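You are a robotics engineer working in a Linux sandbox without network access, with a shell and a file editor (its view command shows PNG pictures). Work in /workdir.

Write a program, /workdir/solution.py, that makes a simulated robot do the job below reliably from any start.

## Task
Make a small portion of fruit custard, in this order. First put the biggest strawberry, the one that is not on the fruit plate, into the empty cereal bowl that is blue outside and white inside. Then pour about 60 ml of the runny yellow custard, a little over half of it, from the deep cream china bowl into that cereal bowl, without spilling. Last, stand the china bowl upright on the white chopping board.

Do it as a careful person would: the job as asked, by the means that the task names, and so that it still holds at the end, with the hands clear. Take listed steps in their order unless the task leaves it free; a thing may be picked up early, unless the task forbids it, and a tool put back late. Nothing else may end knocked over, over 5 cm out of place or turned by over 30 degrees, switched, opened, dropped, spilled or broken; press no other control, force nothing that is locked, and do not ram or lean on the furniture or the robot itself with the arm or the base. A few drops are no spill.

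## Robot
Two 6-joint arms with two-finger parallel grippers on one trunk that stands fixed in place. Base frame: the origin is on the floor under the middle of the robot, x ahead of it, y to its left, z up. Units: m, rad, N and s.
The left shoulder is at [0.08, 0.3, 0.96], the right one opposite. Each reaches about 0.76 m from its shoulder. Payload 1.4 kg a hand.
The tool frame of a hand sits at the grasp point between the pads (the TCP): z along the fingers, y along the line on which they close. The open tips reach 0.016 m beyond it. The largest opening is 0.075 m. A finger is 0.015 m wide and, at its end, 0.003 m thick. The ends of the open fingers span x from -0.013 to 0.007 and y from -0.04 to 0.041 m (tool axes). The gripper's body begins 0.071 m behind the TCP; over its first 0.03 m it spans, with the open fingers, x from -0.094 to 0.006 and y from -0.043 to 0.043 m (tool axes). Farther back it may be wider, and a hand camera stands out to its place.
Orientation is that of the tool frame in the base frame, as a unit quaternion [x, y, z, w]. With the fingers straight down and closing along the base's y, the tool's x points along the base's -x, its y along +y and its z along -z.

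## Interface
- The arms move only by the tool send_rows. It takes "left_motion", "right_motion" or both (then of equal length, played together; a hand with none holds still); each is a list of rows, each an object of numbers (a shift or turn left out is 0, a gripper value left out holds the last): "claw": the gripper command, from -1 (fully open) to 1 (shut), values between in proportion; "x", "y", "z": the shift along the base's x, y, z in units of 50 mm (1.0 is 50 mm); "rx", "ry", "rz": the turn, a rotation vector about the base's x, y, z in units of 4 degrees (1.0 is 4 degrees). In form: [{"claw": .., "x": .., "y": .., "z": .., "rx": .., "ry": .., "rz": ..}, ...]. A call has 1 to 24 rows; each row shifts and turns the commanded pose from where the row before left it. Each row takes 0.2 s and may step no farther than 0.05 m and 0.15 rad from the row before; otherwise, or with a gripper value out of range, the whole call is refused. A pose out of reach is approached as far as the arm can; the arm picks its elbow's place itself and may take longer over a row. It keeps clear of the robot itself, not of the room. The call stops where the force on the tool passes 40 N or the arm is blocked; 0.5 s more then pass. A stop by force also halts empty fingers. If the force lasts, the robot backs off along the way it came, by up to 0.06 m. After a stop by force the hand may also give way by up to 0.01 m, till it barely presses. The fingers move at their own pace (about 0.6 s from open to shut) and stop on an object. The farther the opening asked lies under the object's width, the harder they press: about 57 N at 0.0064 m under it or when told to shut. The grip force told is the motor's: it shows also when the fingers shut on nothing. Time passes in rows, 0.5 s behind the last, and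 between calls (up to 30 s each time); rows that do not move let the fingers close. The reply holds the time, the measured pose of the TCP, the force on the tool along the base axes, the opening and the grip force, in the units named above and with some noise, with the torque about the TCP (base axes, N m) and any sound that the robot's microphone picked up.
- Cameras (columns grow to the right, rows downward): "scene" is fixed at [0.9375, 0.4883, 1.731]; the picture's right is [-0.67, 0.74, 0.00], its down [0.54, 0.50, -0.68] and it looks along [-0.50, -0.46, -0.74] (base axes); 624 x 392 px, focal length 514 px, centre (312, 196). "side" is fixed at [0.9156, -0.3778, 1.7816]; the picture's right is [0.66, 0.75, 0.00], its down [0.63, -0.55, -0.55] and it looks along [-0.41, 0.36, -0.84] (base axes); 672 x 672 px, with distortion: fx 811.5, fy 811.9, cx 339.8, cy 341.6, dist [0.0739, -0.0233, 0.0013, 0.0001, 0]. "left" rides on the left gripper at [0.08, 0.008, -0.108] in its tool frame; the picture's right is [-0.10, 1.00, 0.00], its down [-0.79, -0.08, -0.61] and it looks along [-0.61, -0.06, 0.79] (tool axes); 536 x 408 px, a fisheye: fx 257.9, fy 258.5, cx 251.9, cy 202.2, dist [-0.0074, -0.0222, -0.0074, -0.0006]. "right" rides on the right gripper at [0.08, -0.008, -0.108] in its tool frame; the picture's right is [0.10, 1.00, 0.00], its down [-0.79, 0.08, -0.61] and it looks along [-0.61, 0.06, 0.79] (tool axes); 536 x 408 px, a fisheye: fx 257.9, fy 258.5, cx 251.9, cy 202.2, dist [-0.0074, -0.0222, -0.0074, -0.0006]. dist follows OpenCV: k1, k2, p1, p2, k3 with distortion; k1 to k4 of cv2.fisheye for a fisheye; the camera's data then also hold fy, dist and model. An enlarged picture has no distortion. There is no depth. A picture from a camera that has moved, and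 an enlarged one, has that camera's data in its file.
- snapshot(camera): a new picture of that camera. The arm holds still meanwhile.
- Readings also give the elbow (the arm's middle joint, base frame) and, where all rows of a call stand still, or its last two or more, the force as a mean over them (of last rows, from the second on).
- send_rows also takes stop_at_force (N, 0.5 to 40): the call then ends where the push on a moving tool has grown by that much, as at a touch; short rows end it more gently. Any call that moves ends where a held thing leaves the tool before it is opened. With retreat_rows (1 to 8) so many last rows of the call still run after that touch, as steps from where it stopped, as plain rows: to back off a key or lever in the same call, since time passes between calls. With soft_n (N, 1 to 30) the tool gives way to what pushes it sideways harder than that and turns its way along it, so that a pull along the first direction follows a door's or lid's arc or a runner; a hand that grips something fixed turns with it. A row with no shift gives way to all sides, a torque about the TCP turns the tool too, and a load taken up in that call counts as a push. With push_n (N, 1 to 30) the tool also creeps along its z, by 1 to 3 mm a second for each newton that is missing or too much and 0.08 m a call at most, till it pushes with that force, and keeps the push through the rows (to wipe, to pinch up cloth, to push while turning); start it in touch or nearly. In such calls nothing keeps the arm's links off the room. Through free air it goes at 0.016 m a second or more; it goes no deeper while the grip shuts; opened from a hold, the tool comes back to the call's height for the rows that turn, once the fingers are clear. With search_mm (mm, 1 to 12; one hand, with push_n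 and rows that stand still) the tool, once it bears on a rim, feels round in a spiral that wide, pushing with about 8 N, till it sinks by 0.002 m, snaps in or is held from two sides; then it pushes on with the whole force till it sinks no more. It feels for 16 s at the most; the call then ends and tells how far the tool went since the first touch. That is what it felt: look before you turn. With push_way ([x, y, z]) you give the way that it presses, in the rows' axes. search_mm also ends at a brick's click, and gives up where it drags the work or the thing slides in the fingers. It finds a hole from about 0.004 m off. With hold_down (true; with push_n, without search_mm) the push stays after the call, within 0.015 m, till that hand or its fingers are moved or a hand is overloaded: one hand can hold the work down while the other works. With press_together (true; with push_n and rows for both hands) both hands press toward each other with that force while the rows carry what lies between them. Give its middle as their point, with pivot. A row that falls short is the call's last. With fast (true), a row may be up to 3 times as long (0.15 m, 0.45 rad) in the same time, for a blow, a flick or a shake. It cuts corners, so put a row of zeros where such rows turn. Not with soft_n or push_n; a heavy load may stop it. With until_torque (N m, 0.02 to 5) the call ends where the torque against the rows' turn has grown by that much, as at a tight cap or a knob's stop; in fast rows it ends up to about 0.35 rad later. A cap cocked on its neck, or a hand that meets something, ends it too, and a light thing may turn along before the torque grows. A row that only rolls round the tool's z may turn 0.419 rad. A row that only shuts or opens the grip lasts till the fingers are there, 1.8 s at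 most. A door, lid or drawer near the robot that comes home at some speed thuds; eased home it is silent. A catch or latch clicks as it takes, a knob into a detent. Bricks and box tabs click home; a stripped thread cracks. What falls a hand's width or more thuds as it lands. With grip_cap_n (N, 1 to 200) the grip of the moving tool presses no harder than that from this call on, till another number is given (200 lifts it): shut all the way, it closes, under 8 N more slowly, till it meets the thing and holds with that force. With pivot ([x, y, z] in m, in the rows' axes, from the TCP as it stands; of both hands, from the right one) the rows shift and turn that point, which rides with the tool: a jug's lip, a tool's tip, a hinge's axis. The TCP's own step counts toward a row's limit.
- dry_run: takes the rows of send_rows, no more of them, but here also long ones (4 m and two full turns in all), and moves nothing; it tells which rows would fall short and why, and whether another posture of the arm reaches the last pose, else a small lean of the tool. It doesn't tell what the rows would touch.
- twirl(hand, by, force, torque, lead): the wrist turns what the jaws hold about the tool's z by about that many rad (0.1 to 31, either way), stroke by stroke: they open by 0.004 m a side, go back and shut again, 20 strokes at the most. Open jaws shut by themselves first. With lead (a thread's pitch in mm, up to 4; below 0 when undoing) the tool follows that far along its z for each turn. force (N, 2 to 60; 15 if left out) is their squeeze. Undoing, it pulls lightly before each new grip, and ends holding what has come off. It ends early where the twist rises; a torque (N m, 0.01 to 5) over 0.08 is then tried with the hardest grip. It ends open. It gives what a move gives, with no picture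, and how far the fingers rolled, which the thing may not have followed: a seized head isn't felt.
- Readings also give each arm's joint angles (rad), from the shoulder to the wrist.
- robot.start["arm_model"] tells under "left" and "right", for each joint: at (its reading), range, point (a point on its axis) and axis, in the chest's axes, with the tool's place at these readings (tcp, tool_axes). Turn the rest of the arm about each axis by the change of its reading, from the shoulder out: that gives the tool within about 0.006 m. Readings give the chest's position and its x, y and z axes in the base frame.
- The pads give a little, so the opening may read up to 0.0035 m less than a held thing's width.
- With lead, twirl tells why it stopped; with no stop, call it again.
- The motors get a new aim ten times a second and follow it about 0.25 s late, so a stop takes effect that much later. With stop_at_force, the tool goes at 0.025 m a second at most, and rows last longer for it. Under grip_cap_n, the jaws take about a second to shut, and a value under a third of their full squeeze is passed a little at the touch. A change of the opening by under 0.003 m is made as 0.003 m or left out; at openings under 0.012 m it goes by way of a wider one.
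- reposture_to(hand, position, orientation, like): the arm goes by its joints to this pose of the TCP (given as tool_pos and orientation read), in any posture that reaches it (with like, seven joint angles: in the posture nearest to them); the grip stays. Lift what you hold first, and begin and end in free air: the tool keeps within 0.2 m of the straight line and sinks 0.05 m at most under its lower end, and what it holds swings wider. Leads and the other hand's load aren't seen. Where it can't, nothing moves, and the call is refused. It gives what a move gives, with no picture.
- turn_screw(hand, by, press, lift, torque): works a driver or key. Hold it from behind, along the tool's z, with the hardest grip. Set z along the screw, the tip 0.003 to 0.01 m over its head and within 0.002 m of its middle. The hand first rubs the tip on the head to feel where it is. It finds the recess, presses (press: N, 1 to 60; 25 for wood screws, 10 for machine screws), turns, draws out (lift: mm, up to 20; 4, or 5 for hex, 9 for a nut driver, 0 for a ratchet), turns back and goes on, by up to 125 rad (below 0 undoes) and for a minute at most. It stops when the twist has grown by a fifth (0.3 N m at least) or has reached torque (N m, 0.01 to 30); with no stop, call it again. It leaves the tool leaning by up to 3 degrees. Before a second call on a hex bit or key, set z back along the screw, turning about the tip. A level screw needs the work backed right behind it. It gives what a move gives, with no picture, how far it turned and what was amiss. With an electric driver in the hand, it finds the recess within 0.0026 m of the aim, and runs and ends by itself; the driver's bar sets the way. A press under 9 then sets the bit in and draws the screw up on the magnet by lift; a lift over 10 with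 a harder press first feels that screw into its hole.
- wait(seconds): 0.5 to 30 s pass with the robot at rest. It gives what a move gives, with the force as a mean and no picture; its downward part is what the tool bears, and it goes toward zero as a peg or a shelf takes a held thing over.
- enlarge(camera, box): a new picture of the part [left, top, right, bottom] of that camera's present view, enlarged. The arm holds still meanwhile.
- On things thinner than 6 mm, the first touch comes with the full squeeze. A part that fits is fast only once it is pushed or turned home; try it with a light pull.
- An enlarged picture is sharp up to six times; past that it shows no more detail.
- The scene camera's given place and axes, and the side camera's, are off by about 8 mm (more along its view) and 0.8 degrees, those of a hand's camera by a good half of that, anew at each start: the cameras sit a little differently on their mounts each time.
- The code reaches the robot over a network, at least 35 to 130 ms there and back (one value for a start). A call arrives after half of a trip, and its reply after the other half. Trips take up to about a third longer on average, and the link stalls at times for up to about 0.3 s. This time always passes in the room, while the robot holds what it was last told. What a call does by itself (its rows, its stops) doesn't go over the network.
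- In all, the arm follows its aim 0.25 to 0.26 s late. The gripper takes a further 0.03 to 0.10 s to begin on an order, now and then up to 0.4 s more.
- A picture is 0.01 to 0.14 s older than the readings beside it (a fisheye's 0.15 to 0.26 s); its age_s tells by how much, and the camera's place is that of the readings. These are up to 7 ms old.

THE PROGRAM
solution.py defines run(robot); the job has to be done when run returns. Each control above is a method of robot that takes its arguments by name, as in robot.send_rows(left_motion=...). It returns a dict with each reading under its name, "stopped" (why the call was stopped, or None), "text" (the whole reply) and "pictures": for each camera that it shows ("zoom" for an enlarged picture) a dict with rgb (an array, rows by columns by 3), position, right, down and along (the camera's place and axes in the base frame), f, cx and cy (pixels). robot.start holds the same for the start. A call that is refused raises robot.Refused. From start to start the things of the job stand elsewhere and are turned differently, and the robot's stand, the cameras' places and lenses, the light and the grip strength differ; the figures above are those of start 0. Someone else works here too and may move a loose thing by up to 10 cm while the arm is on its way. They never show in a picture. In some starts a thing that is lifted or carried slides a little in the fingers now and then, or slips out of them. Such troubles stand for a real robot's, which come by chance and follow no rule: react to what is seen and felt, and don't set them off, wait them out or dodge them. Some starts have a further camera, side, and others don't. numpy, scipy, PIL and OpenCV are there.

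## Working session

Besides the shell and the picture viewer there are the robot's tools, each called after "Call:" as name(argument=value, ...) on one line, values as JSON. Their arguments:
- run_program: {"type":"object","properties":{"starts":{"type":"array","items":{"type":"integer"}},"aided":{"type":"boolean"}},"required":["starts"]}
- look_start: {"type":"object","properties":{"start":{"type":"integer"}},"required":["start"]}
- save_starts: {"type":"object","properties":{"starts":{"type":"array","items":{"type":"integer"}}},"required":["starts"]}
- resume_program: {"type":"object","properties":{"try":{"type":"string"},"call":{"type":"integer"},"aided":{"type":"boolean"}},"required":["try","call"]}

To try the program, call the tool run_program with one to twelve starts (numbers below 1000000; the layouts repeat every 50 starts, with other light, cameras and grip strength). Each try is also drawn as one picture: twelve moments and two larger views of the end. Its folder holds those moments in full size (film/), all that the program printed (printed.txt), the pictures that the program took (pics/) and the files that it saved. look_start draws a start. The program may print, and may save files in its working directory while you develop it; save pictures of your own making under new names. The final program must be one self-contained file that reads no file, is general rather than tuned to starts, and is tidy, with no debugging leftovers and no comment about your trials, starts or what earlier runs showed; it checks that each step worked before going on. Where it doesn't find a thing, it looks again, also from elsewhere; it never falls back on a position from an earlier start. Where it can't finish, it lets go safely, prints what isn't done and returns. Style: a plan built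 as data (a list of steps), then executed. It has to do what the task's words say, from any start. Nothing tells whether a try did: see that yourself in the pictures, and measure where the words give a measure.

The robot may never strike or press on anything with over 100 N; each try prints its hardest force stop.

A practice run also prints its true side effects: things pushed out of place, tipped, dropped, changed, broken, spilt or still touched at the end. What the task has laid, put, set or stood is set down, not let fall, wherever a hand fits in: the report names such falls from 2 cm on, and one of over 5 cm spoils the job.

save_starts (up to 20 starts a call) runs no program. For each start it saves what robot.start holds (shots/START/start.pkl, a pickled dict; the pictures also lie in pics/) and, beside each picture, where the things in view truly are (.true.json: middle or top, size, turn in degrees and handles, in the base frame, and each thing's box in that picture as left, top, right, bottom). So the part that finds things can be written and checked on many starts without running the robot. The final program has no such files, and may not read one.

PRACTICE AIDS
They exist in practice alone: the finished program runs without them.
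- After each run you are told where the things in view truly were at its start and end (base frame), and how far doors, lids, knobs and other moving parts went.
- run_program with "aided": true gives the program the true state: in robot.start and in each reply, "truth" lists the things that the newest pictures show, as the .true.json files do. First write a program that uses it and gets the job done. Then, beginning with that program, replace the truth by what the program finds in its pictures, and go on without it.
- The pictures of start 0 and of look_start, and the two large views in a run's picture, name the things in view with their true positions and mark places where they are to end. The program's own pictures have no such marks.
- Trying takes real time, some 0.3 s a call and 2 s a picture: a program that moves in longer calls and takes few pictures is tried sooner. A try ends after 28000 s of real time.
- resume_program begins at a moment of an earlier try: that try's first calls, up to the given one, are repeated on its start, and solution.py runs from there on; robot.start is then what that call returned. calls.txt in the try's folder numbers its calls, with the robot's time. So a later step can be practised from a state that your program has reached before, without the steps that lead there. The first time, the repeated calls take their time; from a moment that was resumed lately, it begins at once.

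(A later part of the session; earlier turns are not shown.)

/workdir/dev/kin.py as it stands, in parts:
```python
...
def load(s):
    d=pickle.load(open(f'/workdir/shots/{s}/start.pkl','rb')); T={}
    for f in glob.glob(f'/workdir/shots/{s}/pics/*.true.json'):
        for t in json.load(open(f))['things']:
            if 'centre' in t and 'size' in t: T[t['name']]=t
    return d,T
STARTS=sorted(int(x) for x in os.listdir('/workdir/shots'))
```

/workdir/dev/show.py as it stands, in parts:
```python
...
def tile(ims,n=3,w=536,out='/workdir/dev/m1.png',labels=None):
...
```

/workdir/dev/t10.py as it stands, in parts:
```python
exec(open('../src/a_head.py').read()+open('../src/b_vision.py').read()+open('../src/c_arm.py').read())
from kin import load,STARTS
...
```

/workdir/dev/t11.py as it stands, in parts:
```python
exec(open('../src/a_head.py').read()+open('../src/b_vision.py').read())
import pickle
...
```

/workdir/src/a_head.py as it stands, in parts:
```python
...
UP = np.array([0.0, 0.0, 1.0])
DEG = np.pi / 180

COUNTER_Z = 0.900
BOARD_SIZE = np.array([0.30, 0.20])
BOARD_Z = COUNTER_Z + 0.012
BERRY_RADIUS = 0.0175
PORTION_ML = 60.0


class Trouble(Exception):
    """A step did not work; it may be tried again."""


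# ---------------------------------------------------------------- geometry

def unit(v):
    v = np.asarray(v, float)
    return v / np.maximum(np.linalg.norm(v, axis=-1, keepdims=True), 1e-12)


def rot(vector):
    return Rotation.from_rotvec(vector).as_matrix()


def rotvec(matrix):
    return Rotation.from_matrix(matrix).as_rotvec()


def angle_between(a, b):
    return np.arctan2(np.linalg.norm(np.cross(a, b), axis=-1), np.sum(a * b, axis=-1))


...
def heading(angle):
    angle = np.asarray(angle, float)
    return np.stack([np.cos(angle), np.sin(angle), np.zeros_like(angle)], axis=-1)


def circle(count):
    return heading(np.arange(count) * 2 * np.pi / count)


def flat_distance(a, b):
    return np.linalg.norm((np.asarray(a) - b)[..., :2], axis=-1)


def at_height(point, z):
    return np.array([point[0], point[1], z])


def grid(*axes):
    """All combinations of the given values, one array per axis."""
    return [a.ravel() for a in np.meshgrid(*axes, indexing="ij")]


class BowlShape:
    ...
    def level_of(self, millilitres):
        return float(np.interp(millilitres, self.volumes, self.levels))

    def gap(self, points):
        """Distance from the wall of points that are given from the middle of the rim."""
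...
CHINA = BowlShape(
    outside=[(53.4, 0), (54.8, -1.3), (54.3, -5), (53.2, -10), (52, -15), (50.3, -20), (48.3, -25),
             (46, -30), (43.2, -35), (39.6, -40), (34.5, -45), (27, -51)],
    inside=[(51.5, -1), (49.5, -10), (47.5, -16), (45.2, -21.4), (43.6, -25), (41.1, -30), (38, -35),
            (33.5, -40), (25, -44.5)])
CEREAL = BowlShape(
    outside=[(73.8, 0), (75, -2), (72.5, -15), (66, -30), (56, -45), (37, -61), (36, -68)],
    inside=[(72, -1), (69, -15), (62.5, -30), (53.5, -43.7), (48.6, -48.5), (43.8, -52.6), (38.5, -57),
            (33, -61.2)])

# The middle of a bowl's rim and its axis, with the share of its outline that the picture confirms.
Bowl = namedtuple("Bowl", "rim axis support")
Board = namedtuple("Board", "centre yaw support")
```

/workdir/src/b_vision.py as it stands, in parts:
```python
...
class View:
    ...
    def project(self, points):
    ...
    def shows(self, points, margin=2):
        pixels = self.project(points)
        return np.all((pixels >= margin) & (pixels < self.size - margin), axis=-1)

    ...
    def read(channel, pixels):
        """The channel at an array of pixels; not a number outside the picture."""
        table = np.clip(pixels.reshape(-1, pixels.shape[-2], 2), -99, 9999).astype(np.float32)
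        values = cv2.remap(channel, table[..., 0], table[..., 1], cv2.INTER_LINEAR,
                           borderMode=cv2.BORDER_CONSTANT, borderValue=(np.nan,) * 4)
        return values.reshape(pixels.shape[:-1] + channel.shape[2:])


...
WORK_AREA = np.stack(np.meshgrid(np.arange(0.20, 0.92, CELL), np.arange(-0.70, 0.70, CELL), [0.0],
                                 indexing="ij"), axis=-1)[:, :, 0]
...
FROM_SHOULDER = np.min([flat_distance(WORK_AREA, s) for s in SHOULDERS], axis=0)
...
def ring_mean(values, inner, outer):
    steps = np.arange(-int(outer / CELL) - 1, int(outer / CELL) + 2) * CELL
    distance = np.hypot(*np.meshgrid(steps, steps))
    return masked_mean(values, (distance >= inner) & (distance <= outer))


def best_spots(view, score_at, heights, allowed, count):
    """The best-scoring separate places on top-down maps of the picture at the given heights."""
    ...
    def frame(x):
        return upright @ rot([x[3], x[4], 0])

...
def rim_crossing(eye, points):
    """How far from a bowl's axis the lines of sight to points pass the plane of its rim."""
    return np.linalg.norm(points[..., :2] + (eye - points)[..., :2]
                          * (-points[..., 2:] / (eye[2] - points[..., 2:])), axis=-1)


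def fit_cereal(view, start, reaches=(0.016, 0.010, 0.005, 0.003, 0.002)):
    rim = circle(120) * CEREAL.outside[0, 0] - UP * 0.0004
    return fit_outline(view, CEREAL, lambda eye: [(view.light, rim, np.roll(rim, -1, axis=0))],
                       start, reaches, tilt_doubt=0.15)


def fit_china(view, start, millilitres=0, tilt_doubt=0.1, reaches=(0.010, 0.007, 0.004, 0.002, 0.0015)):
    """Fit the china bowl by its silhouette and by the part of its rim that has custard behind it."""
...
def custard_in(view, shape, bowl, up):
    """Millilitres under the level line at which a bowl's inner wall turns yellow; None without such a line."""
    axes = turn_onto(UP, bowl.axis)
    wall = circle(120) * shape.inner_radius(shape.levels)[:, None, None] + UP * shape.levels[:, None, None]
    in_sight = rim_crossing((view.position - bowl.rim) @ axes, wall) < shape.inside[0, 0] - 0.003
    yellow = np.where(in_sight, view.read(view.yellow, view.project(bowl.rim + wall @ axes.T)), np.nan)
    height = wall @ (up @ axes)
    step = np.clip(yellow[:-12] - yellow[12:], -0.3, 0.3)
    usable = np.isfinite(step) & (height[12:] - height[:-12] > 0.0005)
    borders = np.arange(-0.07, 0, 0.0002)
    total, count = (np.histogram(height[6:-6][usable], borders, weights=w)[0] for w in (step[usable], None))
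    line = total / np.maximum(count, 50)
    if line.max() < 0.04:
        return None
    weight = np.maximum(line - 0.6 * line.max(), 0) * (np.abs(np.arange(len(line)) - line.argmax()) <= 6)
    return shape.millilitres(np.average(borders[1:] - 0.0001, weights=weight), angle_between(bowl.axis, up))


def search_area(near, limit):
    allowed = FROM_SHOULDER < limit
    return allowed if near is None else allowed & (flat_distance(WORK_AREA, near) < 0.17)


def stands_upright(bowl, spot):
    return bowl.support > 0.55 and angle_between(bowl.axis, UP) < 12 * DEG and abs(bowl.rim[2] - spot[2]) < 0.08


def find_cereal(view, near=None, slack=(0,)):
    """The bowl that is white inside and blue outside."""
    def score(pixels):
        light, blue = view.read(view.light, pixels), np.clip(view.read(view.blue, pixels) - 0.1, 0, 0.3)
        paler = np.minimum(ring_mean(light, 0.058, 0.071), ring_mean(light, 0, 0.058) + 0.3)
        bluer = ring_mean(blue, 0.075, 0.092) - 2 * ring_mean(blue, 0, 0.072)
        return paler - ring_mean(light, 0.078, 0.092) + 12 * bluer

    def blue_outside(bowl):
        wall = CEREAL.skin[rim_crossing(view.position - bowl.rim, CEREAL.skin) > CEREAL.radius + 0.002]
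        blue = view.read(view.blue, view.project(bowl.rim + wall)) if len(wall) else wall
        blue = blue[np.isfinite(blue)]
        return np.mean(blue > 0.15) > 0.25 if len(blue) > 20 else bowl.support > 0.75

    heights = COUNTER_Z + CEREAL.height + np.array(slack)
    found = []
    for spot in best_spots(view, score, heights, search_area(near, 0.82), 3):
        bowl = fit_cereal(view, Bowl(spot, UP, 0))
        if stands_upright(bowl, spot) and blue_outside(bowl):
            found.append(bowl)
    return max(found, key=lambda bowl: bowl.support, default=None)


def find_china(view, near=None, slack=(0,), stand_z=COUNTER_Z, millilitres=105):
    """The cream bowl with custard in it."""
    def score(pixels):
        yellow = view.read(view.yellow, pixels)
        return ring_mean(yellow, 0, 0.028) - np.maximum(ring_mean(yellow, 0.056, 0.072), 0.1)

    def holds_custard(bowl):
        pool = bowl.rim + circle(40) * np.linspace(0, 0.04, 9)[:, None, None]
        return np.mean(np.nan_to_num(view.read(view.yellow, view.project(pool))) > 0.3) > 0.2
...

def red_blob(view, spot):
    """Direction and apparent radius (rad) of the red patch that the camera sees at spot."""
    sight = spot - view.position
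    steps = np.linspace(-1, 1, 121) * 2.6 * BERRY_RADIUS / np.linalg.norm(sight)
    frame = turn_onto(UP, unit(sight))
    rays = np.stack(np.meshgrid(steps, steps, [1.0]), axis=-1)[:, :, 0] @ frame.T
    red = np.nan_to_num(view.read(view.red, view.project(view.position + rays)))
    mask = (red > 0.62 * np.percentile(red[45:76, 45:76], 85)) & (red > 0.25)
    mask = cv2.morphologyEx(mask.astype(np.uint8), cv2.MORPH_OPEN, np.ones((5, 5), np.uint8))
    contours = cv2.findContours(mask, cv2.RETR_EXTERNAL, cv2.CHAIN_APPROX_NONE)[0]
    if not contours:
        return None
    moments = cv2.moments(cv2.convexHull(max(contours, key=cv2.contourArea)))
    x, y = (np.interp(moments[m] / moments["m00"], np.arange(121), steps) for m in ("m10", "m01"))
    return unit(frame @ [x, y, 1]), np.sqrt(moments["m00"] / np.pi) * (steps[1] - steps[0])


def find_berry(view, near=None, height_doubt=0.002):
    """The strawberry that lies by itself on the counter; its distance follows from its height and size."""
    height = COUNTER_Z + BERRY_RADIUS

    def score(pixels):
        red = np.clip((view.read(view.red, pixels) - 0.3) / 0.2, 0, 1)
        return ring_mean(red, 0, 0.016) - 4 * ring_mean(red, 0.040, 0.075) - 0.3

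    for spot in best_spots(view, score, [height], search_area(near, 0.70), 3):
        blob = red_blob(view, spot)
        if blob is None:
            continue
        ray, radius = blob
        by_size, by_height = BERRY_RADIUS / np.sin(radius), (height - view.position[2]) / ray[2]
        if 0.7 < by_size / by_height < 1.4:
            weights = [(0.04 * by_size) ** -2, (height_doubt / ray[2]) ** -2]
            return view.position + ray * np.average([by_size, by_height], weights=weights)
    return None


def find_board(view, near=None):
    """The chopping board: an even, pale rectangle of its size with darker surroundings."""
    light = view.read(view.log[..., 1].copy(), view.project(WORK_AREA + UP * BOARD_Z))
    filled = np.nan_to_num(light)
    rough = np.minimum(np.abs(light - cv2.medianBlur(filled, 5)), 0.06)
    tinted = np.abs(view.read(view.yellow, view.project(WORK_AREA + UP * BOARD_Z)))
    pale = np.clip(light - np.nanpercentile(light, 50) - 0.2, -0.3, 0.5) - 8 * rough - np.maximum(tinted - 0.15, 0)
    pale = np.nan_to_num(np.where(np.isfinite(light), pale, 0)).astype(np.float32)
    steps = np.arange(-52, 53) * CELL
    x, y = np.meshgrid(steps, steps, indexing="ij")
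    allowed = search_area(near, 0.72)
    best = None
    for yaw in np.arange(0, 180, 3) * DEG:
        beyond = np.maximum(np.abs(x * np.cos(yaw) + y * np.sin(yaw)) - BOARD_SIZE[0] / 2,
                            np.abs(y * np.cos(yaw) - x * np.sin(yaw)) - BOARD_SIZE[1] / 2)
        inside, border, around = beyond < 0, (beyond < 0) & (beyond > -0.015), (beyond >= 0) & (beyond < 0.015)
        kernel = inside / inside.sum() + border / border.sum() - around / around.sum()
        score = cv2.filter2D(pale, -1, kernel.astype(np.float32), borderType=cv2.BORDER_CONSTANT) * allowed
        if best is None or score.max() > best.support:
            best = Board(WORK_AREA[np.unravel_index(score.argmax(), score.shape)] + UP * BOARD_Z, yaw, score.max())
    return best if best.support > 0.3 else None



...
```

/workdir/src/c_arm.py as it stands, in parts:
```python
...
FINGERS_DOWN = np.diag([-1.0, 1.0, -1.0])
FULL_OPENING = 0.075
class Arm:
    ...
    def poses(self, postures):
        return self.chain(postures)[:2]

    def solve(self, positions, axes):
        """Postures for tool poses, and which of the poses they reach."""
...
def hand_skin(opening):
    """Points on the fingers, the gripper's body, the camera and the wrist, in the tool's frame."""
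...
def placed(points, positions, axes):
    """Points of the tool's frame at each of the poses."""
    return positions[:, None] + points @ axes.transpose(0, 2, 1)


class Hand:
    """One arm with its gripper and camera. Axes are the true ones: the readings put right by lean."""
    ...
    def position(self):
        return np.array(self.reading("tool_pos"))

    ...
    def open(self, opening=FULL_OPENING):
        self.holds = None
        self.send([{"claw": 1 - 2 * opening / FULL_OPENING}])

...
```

View /workdir/dev/m1.png

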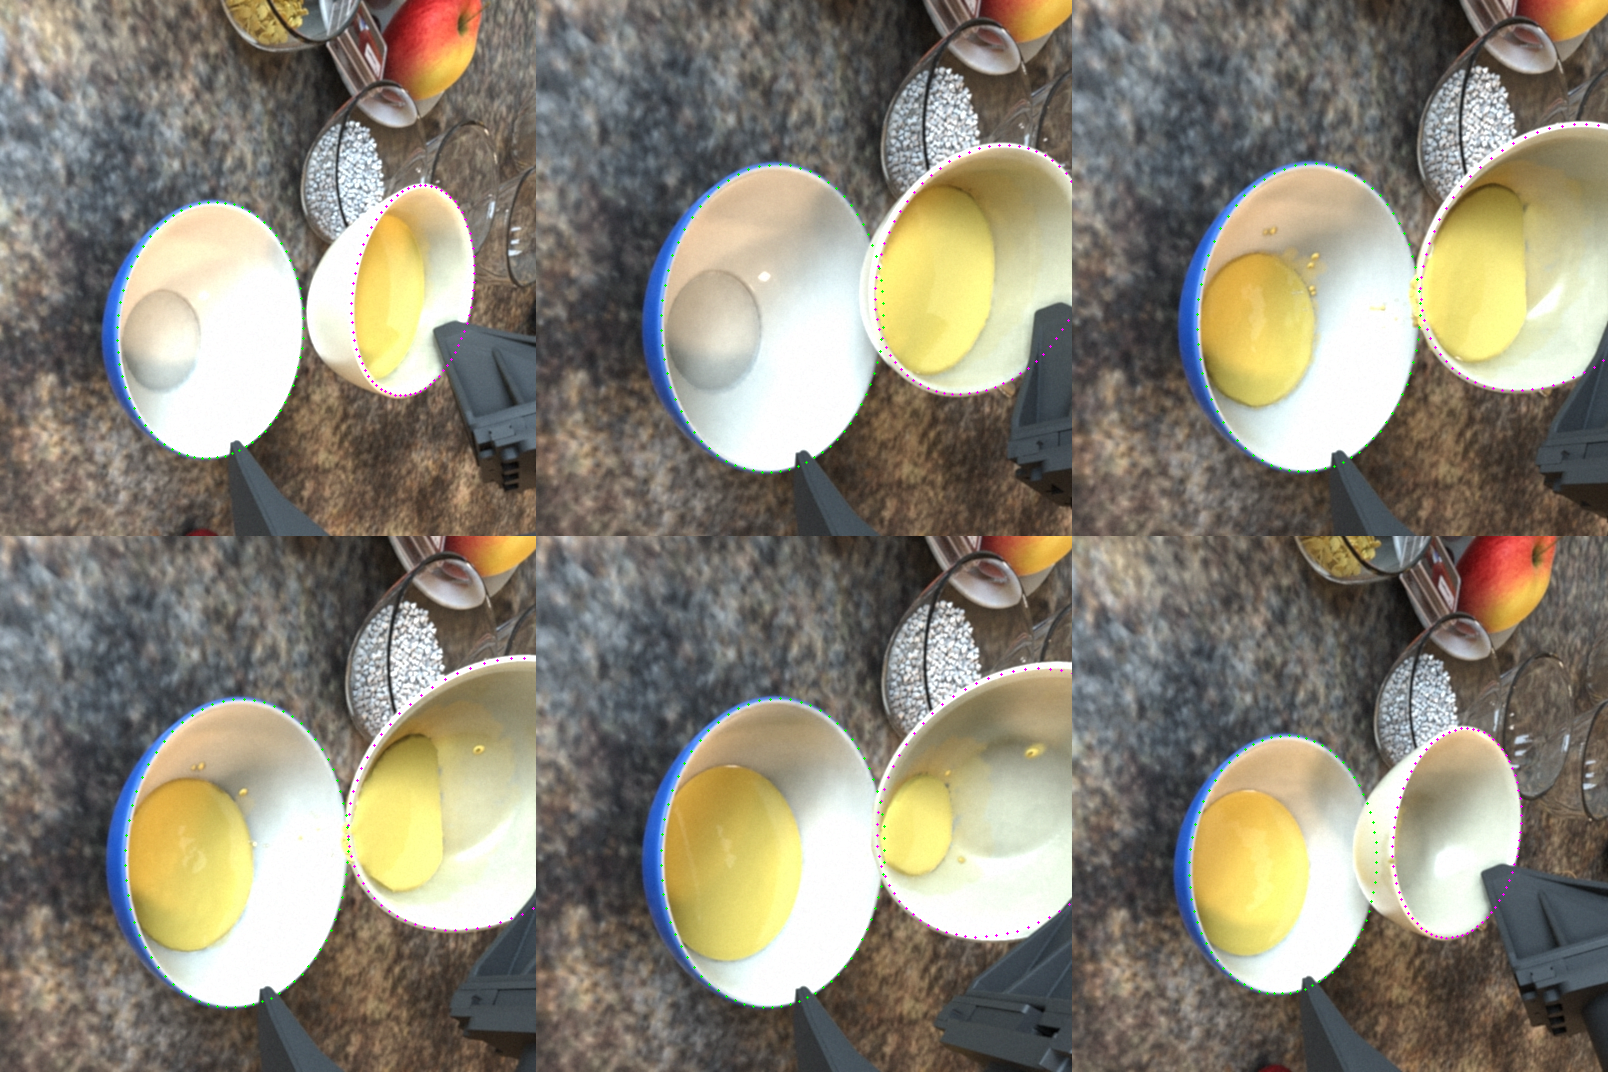

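```bash
cd /workdir; python - <<'EOF'
import re
p='src/a_head.py'; s=open(p).read()
a=s.index("# The middle of a bowl's rim and its axis")
s=s[:a]+'''# A thing as seen. For a bowl: the middle of its rim and its axis. For the board: the middle of its top
# and the way of its long side. support tells how well the picture bears it out.
Seen = namedtuple("Seen", "place axis support")
'''
open(p,'w').write(s)
p='src/b_vision.py'; s=open(p).read()
s=s.replace('Bowl(','Seen(').replace('.rim','.place')
a=s.index('def search_area'); b=s.index('def red_blob')
s=s[:a]+'''def search_area(near, limit):
    return FROM_SHOULDER < limit if near is None else flat_distance(WORK_AREA, near) < 0.15


def upright_bowls(view, score, fit, height, sunk, allowed):
    """Bowls fitted at the best-scoring spots; the score looks at what lies sunk under the rim."""
    spots = best_spots(view, score, height - sunk + np.array([-0.015, 0, 0.015]), allowed, 3)
    bowls = [fit(Seen(spot + UP * sunk, UP, 0)) for spot in spots]
    return [bowl for bowl in sorted(bowls, key=lambda bowl: -bowl.support)
            if bowl.support > 0.55 and angle_between(bowl.axis, UP) < 15 * DEG and abs(bowl.place[2] - height) < 0.08]


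def find_cereal(view, near=None):
    """The bowl that is white inside and blue outside."""
    def score(pixels):
        light, blue = view.read(view.light, pixels), np.clip(view.read(view.blue, pixels) - 0.1, 0, 0.3)
        paler = np.minimum(ring_mean(light, 0.058, 0.071), ring_mean(light, 0, 0.058) + 0.3)
        bluer = ring_mean(blue, 0.075, 0.092) - 2 * ring_mean(blue, 0, 0.072)
        return paler - ring_mean(light, 0.078, 0.092) + 12 * bluer

    def blue_outside(bowl):
        points = bowl.place + CEREAL.skin
        in_sight = (rim_crossing(view.position - bowl.place, CEREAL.skin) > CEREAL.radius + 0.002) & view.shows(points)
        blue = view.read(view.blue, view.project(points))[in_sight]
        return np.mean(blue > 0.15) > 0.25 if len(blue) > 20 else bowl.support > 0.7

    bowls = upright_bowls(view, score, lambda start: fit_cereal(view, start), CEREAL_Z, 0, search_area(near, 0.82))
    return next(filter(blue_outside, bowls), None)


def find_china(view, near=None, millilitres=FILLING_ML):
    """The cream bowl with custard in it."""
    def score(pixels):
        yellow = view.read(view.yellow, pixels)
        return ring_mean(yellow, 0, 0.028) - np.maximum(ring_mean(yellow, 0.056, 0.072), 0.1)

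    def holds_custard(bowl):
        pool = bowl.place + circle(40) * np.linspace(0, 0.04, 9)[:, None, None]
        return np.mean(view.read(view.yellow, view.project(pool)) > 0.3) > 0.12

    bowls = upright_bowls(view, score, lambda start: fit_china(view, start, millilitres),
                          CHINA_Z if near is None else near[2], -CHINA.level_of(millilitres) / 2,
                          search_area(near, 0.80))
    return next(filter(holds_custard, bowls), None)


def berry_in(view, cereal):
    inside = cereal.place + circle(40) * np.linspace(0.005, 0.045, 9)[:, None, None] + UP * (CEREAL.floor + 0.025)
    return np.mean(view.read(view.red, view.project(inside)) > 0.35) > 0.03


'''+s[b:]
s=s.replace('''def find_berry(view, near=None, height_doubt=0.002):''','''def find_berry(view, near=None):''')
s=s.replace('''    height = COUNTER_Z + BERRY_RADIUS

    def score''','''    def score''').replace('best_spots(view, score, [height], search_area(near, 0.70), 3)','best_spots(view, score, [BERRY_Z], search_area(near, 0.70), 3)').replace('(height - view.position[2]) / ray[2]','(BERRY_Z - view.position[2]) / ray[2]')
s=s.replace('(height_doubt / ray[2])','(0.005 / ray[2])').replace('return view.position + ray * np.average([by_size, by_height], weights=weights)','return Seen(view.position + ray * np.average([by_size, by_height], weights=weights), UP, 1.0)')
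s=s.replace('''            best = Board(WORK_AREA[np.unravel_index(score.argmax(), score.shape)] + UP * BOARD_Z, yaw, score.max())''','''            middle = WORK_AREA[np.unravel_index(score.argmax(), score.shape)] + UP * BOARD_Z
            best = Seen(middle, heading(yaw), score.max())''')
open(p,'w').write(s)
p='src/a_head.py'; s=open(p).read()
s=s.replace('''COUNTER_Z = 0.900
BOARD_SIZE = np.array([0.30, 0.20])
BOARD_Z = COUNTER_Z + 0.012
BERRY_RADIUS = 0.0175
PORTION_ML = 60.0
''','''PORTION_ML = 60.0
FILLING_ML = 110.0
BERRY_RADIUS = 0.0175
BOARD_SIZE = np.array([0.30, 0.20])

# Heights of the counter, the board's top, the strawberry's middle and the two rims.
COUNTER_Z = 0.900
BOARD_Z = COUNTER_Z + 0.012
BERRY_Z = COUNTER_Z + BERRY_RADIUS
CHINA_Z = COUNTER_Z + 0.051
CEREAL_Z = COUNTER_Z + 0.068
''')
open(p,'w').write(s)
p='src/c_arm.py'; s=open(p).read()
s=s.replace('bowl.rim','bowl.place')
open(p,'w').write(s)
EOF
cat > src/d_poses.py <<'EOF'


# ---------------------------------------------------------------- choosing poses

BERRY_HOVER = 0.085
BERRY_RELEASE = 0.055
CEREAL_HOVER = 0.11
CHINA_HOVER = 0.06
CHINA_OPENING = 0.0375
CARRY_Z = CEREAL_Z + CHINA.height + 0.022


def about_up(angles):
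    return rot(np.multiply.outer(angles, UP))


def choose(hand, stages, merit, opening, bowls, what):
    """Index of the best candidate whose poses are in reach and clear of the bowls at every stage."""
    skin = hand_skin(opening)
    alive = np.arange(len(merit))
    room, elbow = np.full(len(merit), 0.02), np.full(len(merit), 0.8)
    for positions, axes in stages:
        postures, reached = hand.arm.solve(positions[alive], axes[alive] @ hand.lean.T)
        alive, postures = alive[reached], postures[reached]
        points = placed(skin, positions[alive], axes[alive])
        gaps = [points[:, skin[:, 2] < -0.03, 2] - COUNTER_Z] + [shape.gap(points - rim) for shape, rim in bowls]
        room[alive] = np.minimum(room[alive], np.hstack(gaps).min(axis=1))
        elbow[alive] = np.minimum(elbow[alive], postures[:, 2])
        alive = alive[room[alive] > 0.004]
        if not len(alive):
            raise Trouble(f"the {hand.side} hand cannot reach {what}")
    return alive[np.argmax((merit + 100 * room + elbow)[alive])]


def turning_cost(hand, axes):
    return 0.3 * np.linalg.norm(rotvec(axes @ hand.axes.T), axis=1)


def leaning_axes(hand, place, veer, pitch, roll):
    """Fingers down, then pitched away from the shoulder and rolled about themselves."""
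    return about_up(hand.arm.bearing(place) + veer) @ rot(np.outer(pitch, [0, -1, 0])) @ FINGERS_DOWN @ about_up(roll)


def berry_grip_pose(hand, berry, bowls):
    veer, pitch, roll = grid(np.arange(-30, 31, 30) * DEG, np.arange(0, 51, 5) * DEG, np.arange(-90, 91, 10) * DEG)
    axes = leaning_axes(hand, berry, veer, pitch, roll)
    positions = np.tile(berry + UP * 0.003, (len(axes), 1))
    merit = -1.5 * pitch - 0.3 * np.abs(veer) - 0.2 * np.abs(roll) - turning_cost(hand, axes)
    best = choose(hand, [(positions, axes), (positions + UP * BERRY_HOVER, axes)], merit, FULL_OPENING, bowls,
                  "the strawberry")
    return positions[best], axes[best]


def berry_release_pose(hand, cereal, bowls):
    """A pose that has the strawberry just over the floor of the cereal bowl."""
    veer, pitch, roll, along = grid(np.arange(-20, 21, 20) * DEG, np.arange(30, 71, 4) * DEG,
                                    np.arange(-60, 61, 20) * DEG, [-0.016, -0.008, 0, 0.008])
    axes = leaning_axes(hand, cereal, veer, pitch, roll)
    positions = cereal + heading(hand.arm.bearing(cereal)) * along[:, None] + UP * (CEREAL.floor + BERRY_RADIUS + 0.008)
    merit = -0.3 * np.abs(veer) - 0.6 * np.abs(roll) - 10 * np.abs(along) - turning_cost(hand, axes)
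    best = choose(hand, [(positions, axes), (positions + UP * CEREAL_HOVER, axes)], merit, BERRY_RELEASE, bowls,
                  "into the cereal bowl")
    return positions[best], axes[best]


def rim_pinch():
    """The china bowl in the tool's frame, pinched by its wall with the fingers slanting along the rim."""
    wall_lean, slant, depth = 16 * DEG, 56 * DEG, 0.005
    axes = rot([0, -wall_lean, 0]) @ rot([-slant, 0, 0]) @ np.array([[0, 1, 0], [1, 0, 0], [0, 0, -1.0]])
    tcp = np.array([-0.0532 + depth * np.sin(wall_lean), 0, -depth * np.cos(wall_lean)])
    return Seen(-tcp @ axes, UP @ axes, 1.0)


def holding(grip, rims, frames):
    """Tool poses that put a held china bowl at rims, turned to frames (x from the fingers across the bowl)."""
    across = unit(grip.place - grip.axis * (grip.place @ grip.axis))
    axes = frames @ np.array([across, np.cross(grip.axis, across), grip.axis])
    return rims - axes @ grip.place, axes


def china_grip_pose(hand, china, bowls):
    yaw = np.arange(10, 111, 4) * DEG
    positions, axes = holding(rim_pinch(), china, about_up(hand.arm.bearing(china) + yaw))
    merit = -np.abs(yaw - 60 * DEG) - turning_cost(hand, axes)
    best = choose(hand, [(positions, axes), (positions + UP * (CARRY_Z - CHINA_Z), axes)], merit, CHINA_OPENING, bowls,
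                  "the china bowl")
    return positions[best], axes[best]


# How to pour: the point under the lip, the bowl's yaw, and the way of the lip in the bowl's frame.
Pour = namedtuple("Pour", "target yaw lip")


def pouring(grip, pour, tilt):
    """Tool poses with the china bowl tilted about its lip, which comes down as the bowl's foot swings clear."""
    upright = about_up(pour.yaw)
    frames = upright @ rot(np.cross(UP, heading(pour.lip)) * np.asarray(tilt)[..., None])
    height = np.interp(tilt, [0, 22 * DEG, 50 * DEG], [CARRY_Z - CEREAL_Z, 0.048, 0.032])
    lip = (frames @ heading(pour.lip)[..., None])[..., 0] * CHINA.radius
    return holding(grip, pour.target + np.multiply.outer(height, UP) - lip, frames)


def pour_plan(hand, grip, cereal):
    yaw, lip, nearer = grid(np.arange(26, 99, 6) * DEG, np.arange(25, 86, 10) * DEG, [0, 0.008, 0.016, 0.024])
    bearing = hand.arm.bearing(cereal)
    targets = cereal - 0.012 * heading(bearing + yaw + lip) - nearer[:, None] * heading(bearing)
    pours = Pour(targets, bearing + yaw, lip)
    stages = [pouring(grip, pours, tilt * DEG) for tilt in (0, 22, 38, 54)]
    merit = -0.5 * np.abs(lip - 45 * DEG) - 0.5 * np.abs(yaw - 62 * DEG) - 25 * nearer - turning_cost(hand, stages[0][1])
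    best = choose(hand, stages, merit, 0.005, [(CEREAL, cereal)], "over the cereal bowl")
    return Pour(*(values[best] for values in pours))


def board_margin(board, points):
    """How far inside the board's edges points lie."""
    local = (points - board.place) @ np.array([board.axis, np.cross(UP, board.axis)]).T
    return np.min(BOARD_SIZE / 2 - np.abs(local), axis=-1)


def china_stand_pose(hand, grip, board, cereal):
    along, across, yaw = grid(np.arange(-0.11, 0.111, 0.01), np.arange(-0.06, 0.061, 0.015), np.arange(30, 101, 10) * DEG)
    rims = board.place + np.outer(along, board.axis) + np.outer(across, np.cross(UP, board.axis)) + UP * CHINA.height
    positions, axes = holding(grip, rims, about_up(hand.arm.bearing(rims) + yaw))
    crowding = np.maximum(CEREAL.radius + CHINA.radius + 0.02 - flat_distance(rims, cereal), 0)
    merit = (30 * np.minimum(board_margin(board, rims), 0.08) - 200 * crowding - 0.3 * np.abs(yaw - 60 * DEG)
             - 0.5 * np.linalg.norm(positions - hand.position, axis=1) - turning_cost(hand, axes))
    stages = [(positions + UP * (CARRY_Z - rims[0, 2]), axes), (positions, axes)]
    best = choose(hand, stages, merit, CHINA_OPENING, [(CEREAL, cereal)], "the board")
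    return positions[best], axes[best]


def viewing_posture(hand, place):
    """A posture that shows the camera place from above, with the hand well off to its own side of it."""
    skin = hand_skin(0)[::5]
    outward = np.sign(hand.arm.pivots[0, 1])
    sights = place + np.concatenate([circle(8) * 0.085, circle(8) * 0.06 + [0.03, -0.06 * outward, 0.07]])
    random = np.random.default_rng(0)
    postures = random.uniform(hand.arm.low, hand.arm.high, (20000, 6))
    for spread in (0.3, 0.2, 0.1, 0.05, 0.03):
        positions, axes = hand.arm.poses(postures)
        points = placed(skin, positions, axes)
        local = (sights - positions[:, None]) @ axes - hand.camera.position
        x, y, z = np.moveaxis(unit(local) @ hand.camera.axes, -1, 0)
        hidden = np.maximum.reduce([y + 0.2 - 0.5 * np.abs(x), -0.62 - y, 0.68 - z, np.zeros_like(x)]).max(axis=1)
        intrusion = np.maximum.reduce([1.06 - points[..., 2], points[..., 0] - place[0] - 0.04, 0.22 - points[..., 0],
                                       0.09 - outward * (points[..., 1] - place[1])]).max(axis=1)
        eye = positions + axes @ hand.camera.position - place
        merit = (np.minimum(unit(eye)[:, 2], 0.85) - 2 * np.abs(np.linalg.norm(eye, axis=1) - 0.3) - 4 * hidden
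                 - 20 * np.maximum(intrusion, 0) - 0.03 * np.linalg.norm(postures - hand.posture, axis=1))
        best = postures[np.argsort(-merit)[:40]]
        postures = np.clip(np.repeat(best, 100, axis=0) + random.normal(0, spread, (4000, 6)), hand.arm.low, hand.arm.high)
    return best[0]
EOF
cat > dev/t12.py <<'EOF'
import glob
exec(''.join(open(f).read() for f in sorted(glob.glob('../src/[a-d]*.py'))))
from kin import load,STARTS
import time,sys
class R: pass
print(rim_pinch())
def info(h,p,a,op,bowls):
    q,ok=h.arm.solve(p[None],a[None]); pts=placed(hand_skin(op),p[None],a[None])
    room=min([sh.gap(pts-r).min() for sh,r in bowls]+[0.099])
    return 'pit %2.0f room %2.0f el %.2f'%(angle_between(a[:,2],-UP)/DEG,room*1000,q[0,2])
for s in STARTS:
    d,T=load(s); r=R(); r.start=d; t=time.time(); L,H=(Hand(r,h,d) for h in ('left','right'))
    c=lambda n,z:at_height(T[n]['centre'],z)
    S,C,D=c('big strawberry',BERRY_Z),c('cereal bowl',CEREAL_Z),c('deep china bowl',CHINA_Z); B=Seen(c('chopping board',BOARD_Z),heading(T['chopping board']['yaw']*DEG),1)
    bowls=[(CEREAL,C),(CHINA,D)]; txt='%2d'%s
    def tr(name,f):
        global txt
        try: txt+=' | '+name+' '+f()
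        except Trouble as e: txt+=' | '+name+' --------------------'
    tr('S',lambda:info(H,*berry_grip_pose(H,S,bowls),0.075,bowls))
    tr('rel',lambda:info(H,*berry_release_pose(H,C,bowls),0.055,bowls))
    tr('D',lambda:info(H,*china_grip_pose(H,D,bowls[:1]),0.0375,bowls[:1])[6:])
    def pp():
        P=pour_plan(H,rim_pinch(),C); return 'yaw %2.0f lip %2.0f off %2.0f'%((P.yaw-H.arm.bearing(C))/DEG,P.lip/DEG,1000*flat_distance(P.target,C))+info(H,*pouring(rim_pinch(),P,22*DEG),0.005,bowls[:1])[6:]
    tr('P',pp)
    def st():
        p,a=china_stand_pose(H,rim_pinch(),B,C); return 'mar %2.0f'%(1000*board_margin(B,p+a@rim_pinch().place))+info(H,p,a,0.0375,bowls[:1])[6:]
    tr('B',st)
    q=viewing_posture(L,C); p,a=L.arm.poses(q[None]); e=p[0]+a[0]@L.camera.position-C
    print(txt,'| V el %2.0f d %.2f roll %.1f'%(np.arcsin(unit(e)[2])/DEG,np.linalg.norm(e),q[5]),'%.1fs'%(time.time()-t))
EOF
cd dev; python t12.py
```

```text
Seen(place=array([0.00801174, 0.05113912, 0.00540399]), axis=array([-0.79692206,  0.27563736, -0.53753072]), support=1.0)
 0 | S pit 20 room 45 el 1.26 | rel -------------------- | D  room 99 el 2.08 | P yaw 62 lip 45 off 12 room 48 el 1.23 | B -------------------- | V el 59 d 0.34 roll 2.0 2.4s
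 1 | S pit 15 room 34 el 1.24 | rel pit 46 room  7 el 1.17 | D  room 99 el 1.98 | P yaw 62 lip 45 off 12 room 48 el 1.51 | B mar 80 room 99 el 1.71 | V el 55 d 0.33 roll 1.8 3.7s
 2 | S pit 40 room 54 el 1.17 | rel -------------------- | D  room 99 el 2.06 | P yaw 56 lip 25 off 28 room 81 el 0.64 | B mar 40 room 54 el 1.12 | V el 51 d 0.31 roll 2.0 1.2s
 3 | S pit 20 room 44 el 1.25 | rel -------------------- | D  room 99 el 2.09 | P yaw 62 lip 45 off 12 room 48 el 1.35 | B mar 70 room 99 el 1.10 | V el 61 d 0.33 roll 1.8 2.4s
 4 | S pit 15 room 46 el 1.21 | rel pit 46 room  7 el 1.38 | D  room 99 el 2.32 | P yaw 62 lip 45 off 12 room 48 el 1.67 | B mar 80 room 99 el 1.41 | V el 59 d 0.34 roll 1.9 3.0s
 5 | S pit 15 room 24 el 1.38 | rel pit 46 room  7 el 1.27 | D  room 99 el 2.08 | P yaw 62 lip 45 off 12 room 48 el 1.59 | B mar 80 room 90 el 1.23 | V el 57 d 0.32 roll 1.9 3.0s
 6 | S pit 30 room 63 el 1.22 | rel -------------------- | D  room 99 el 1.96 | P yaw 56 lip 35 off 12 room 64 el 0.99 | B -------------------- | V el 58 d 0.33 roll 1.9 1.9s
 7 | S pit 10 room 24 el 1.30 | rel -------------------- | D  room 99 el 2.16 | P yaw 62 lip 45 off 12 room 48 el 1.44 | B mar 80 room 72 el 1.44 | V el 62 d 0.33 roll 1.8 3.2s
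 8 | S pit 10 room 62 el 1.30 | rel -------------------- | D  room 99 el 2.07 | P yaw 62 lip 45 off 12 room 48 el 1.43 | B mar 80 room 99 el 1.36 | V el 59 d 0.32 roll 2.0 3.0s
 9 | S pit 25 room 72 el 1.27 | rel -------------------- | D  room 99 el 1.73 | P yaw 56 lip 25 off 12 room 77 el 0.77 | B mar 40 room 99 el 0.99 | V el 50 d 0.30 roll 1.8 1.8s
10 | S pit 15 room 30 el 1.39 | rel -------------------- | D  room 99 el 2.18 | P yaw 62 lip 45 off 12 room 48 el 1.40 | B mar 80 room 47 el 1.57 | V el 52 d 0.32 roll 1.9 3.4s
11 | S pit 25 room 99 el 1.23 | rel -------------------- | D  room 99 el 1.78 | P -------------------- | B mar 40 room 95 el 1.03 | V el 46 d 0.33 roll 1.7 1.3s
12 | S pit 10 room 41 el 1.46 | rel pit 46 room  7 el 1.27 | D  room 99 el 2.10 | P yaw 62 lip 45 off 12 room 48 el 1.59 | B mar 80 room 99 el 1.26 | V el 57 d 0.33 roll 1.9 3.1s
13 | S pit 35 room 27 el 1.20 | rel -------------------- | D  room 99 el 1.94 | P yaw 56 lip 35 off 12 room 64 el 1.05 | B mar 70 room 99 el 1.08 | V el 57 d 0.34 roll 2.0 1.9s
14 | S pit 20 room 26 el 1.23 | rel pit 46 room  7 el 1.15 | D  room 99 el 2.12 | P yaw 62 lip 45 off 12 room 48 el 1.51 | B mar 80 room 73 el 1.50 | V el 64 d 0.33 roll 2.0 3.1s
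15 | S pit 35 room 74 el 1.22 | rel -------------------- | D  room 99 el 1.97 | P yaw 56 lip 25 off 21 room 79 el 0.61 | B mar 40 room 65 el 1.08 | V el 58 d 0.33 roll 1.9 1.4s
16 | S pit 15 room 64 el 1.25 | rel -------------------- | D  room 99 el 2.46 | P yaw 62 lip 45 off 12 room 48 el 1.34 | B mar 80 room 99 el 1.08 | V el 59 d 0.31 roll 1.9 2.8s
17 | S pit 15 room 39 el 1.39 | rel -------------------- | D  room 99 el 1.98 | P yaw 62 lip 45 off 12 room 48 el 1.44 | B mar 80 room 99 el 1.76 | V el 58 d 0.31 roll 1.9 3.8s
18 | S pit 30 room 21 el 1.17 | rel -------------------- | D  room 99 el 2.09 | P yaw 62 lip 45 off 12 room 48 el 1.28 | B mar 50 room 50 el 1.03 | V el 60 d 0.32 roll 1.9 2.2s
19 | S pit 15 room 80 el 1.23 | rel -------------------- | D  room 99 el 2.17 | P yaw 50 lip 45 off 12 room 48 el 1.12 | B mar 80 room 99 el 1.12 | V el 54 d 0.31 roll 2.0 2.4s
20 | S pit 35 room 21 el 1.21 | rel -------------------- | D  room 99 el 2.04 | P yaw 62 lip 45 off 12 room 48 el 1.30 | B mar 40 room 70 el 1.11 | V el 59 d 0.32 roll 1.9 2.3s
21 | S pit 10 room 33 el 1.32 | rel -------------------- | D  room 99 el 2.13 | P yaw 62 lip 45 off 12 room 48 el 1.47 | B mar 80 room 99 el 1.35 | V el 59 d 0.32 roll 2.0 3.2s
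22 | S pit 10 room 29 el 1.42 | rel pit 46 room  7 el 1.27 | D  room 99 el 2.27 | P yaw 62 lip 45 off 12 room 48 el 1.59 | B mar 80 room 48 el 1.71 | V el 58 d 0.32 roll 1.9 3.8s
23 | S pit 20 room 61 el 1.25 | rel -------------------- | D  room 99 el 2.25 | P yaw 50 lip 45 off 12 room 48 el 1.14 | B mar 70 room 97 el 0.98 | V el 59 d 0.33 roll 1.8 2.1s
24 | S pit 10 room 20 el 1.42 | rel pit 46 room  7 el 1.28 | D  room 99 el 2.28 | P yaw 62 lip 45 off 12 room 48 el 1.60 | B mar 80 room 99 el 1.09 | V el 61 d 0.34 roll 2.0 3.1s
25 | S pit 35 room 20 el 1.25 | rel -------------------- | D  room 99 el 2.48 | P yaw 56 lip 25 off 28 room 81 el 0.53 | B mar 40 room 99 el 1.06 | V el 59 d 0.32 roll 2.0 1.2s
26 | S pit 40 room 26 el 1.18 | rel -------------------- | D  room 99 el 2.03 | P yaw 56 lip 25 off 28 room 81 el 0.65 | B -------------------- | V el 57 d 0.33 roll 1.9 1.1s
27 | S pit 20 room 27 el 1.25 | rel pit 46 room  7 el 1.27 | D  room 99 el 2.21 | P yaw 62 lip 45 off 12 room 48 el 1.59 | B mar 80 room 90 el 1.52 | V el 59 d 0.31 roll 2.0 3.4s
28 | S pit 10 room 63 el 1.42 | rel -------------------- | D  room 99 el 2.49 | P yaw 62 lip 45 off 12 room 48 el 1.35 | B mar 80 room 99 el 1.16 | V el 63 d 0.33 roll 1.9 2.7s
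29 | S pit 15 room 17 el 1.60 | rel pit 38 room  9 el 1.38 | D  room 99 el 2.54 | P yaw 62 lip 45 off 12 room 48 el 1.81 | B mar 80 room 37 el 1.55 | V el 52 d 0.32 roll 1.2 3.3s
30 | S pit 15 room 22 el 1.29 | rel pit 46 room  7 el 1.33 | D  room 99 el 2.04 | P yaw 62 lip 45 off 12 room 48 el 1.63 | B mar 80 room 47 el 1.62 | V el 58 d 0.33 roll 1.9 3.4s
31 | S pit 20 room 23 el 1.60 | rel pit 38 room  9 el 1.33 | D  room 99 el 2.46 | P yaw 62 lip 45 off 12 room 48 el 1.77 | B mar 80 room 73 el 1.58 | V el 58 d 0.33 roll 1.7 3.3s
33 | S pit 25 room 21 el 1.23 | rel -------------------- | D  room 99 el 2.25 | P yaw 62 lip 45 off 12 room 48 el 1.48 | B mar 80 room 99 el 1.36 | V el 58 d 0.34 roll 2.0 2.8s
34 | S pit 30 room 25 el 1.18 | rel pit 34 room  9 el 1.36 | D  room 89 el 2.20 | P yaw 62 lip 45 off 12 room 48 el 1.88 | B mar 80 room 99 el 1.18 | V el 56 d 0.33 roll 1.7 2.4s
35 | S pit 10 room 42 el 1.32 | rel -------------------- | D  room 99 el 2.46 | P yaw 62 lip 45 off 12 room 48 el 1.36 | B mar 80 room 76 el 1.41 | V el 58 d 0.32 roll 1.9 3.0s
36 | S pit 20 room 26 el 1.25 | rel pit 46 room  7 el 1.27 | D  room 99 el 2.40 | P yaw 62 lip 45 off 12 room 48 el 1.59 | B mar 80 room 56 el 1.45 | V el 58 d 0.33 roll 1.9 3.1s
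37 | S pit 40 room 26 el 1.16 | rel -------------------- | D  room 99 el 2.46 | P yaw 62 lip 45 off 12 room 48 el 1.46 | B mar 40 room 99 el 1.07 | V el 60 d 0.33 roll 1.9 2.1s
38 | S pit 30 room 37 el 1.24 | rel pit 46 room  7 el 1.24 | D  room 99 el 2.29 | P yaw 62 lip 45 off 12 room 48 el 1.57 | B mar 55 room 99 el 0.98 | V el 58 d 0.32 roll 2.0 2.4s
39 | S pit 20 room 21 el 1.26 | rel -------------------- | D  room 99 el 2.27 | P -------------------- | B mar 70 room 99 el 1.13 | V el 51 d 0.33 roll 1.9 1.5s
```

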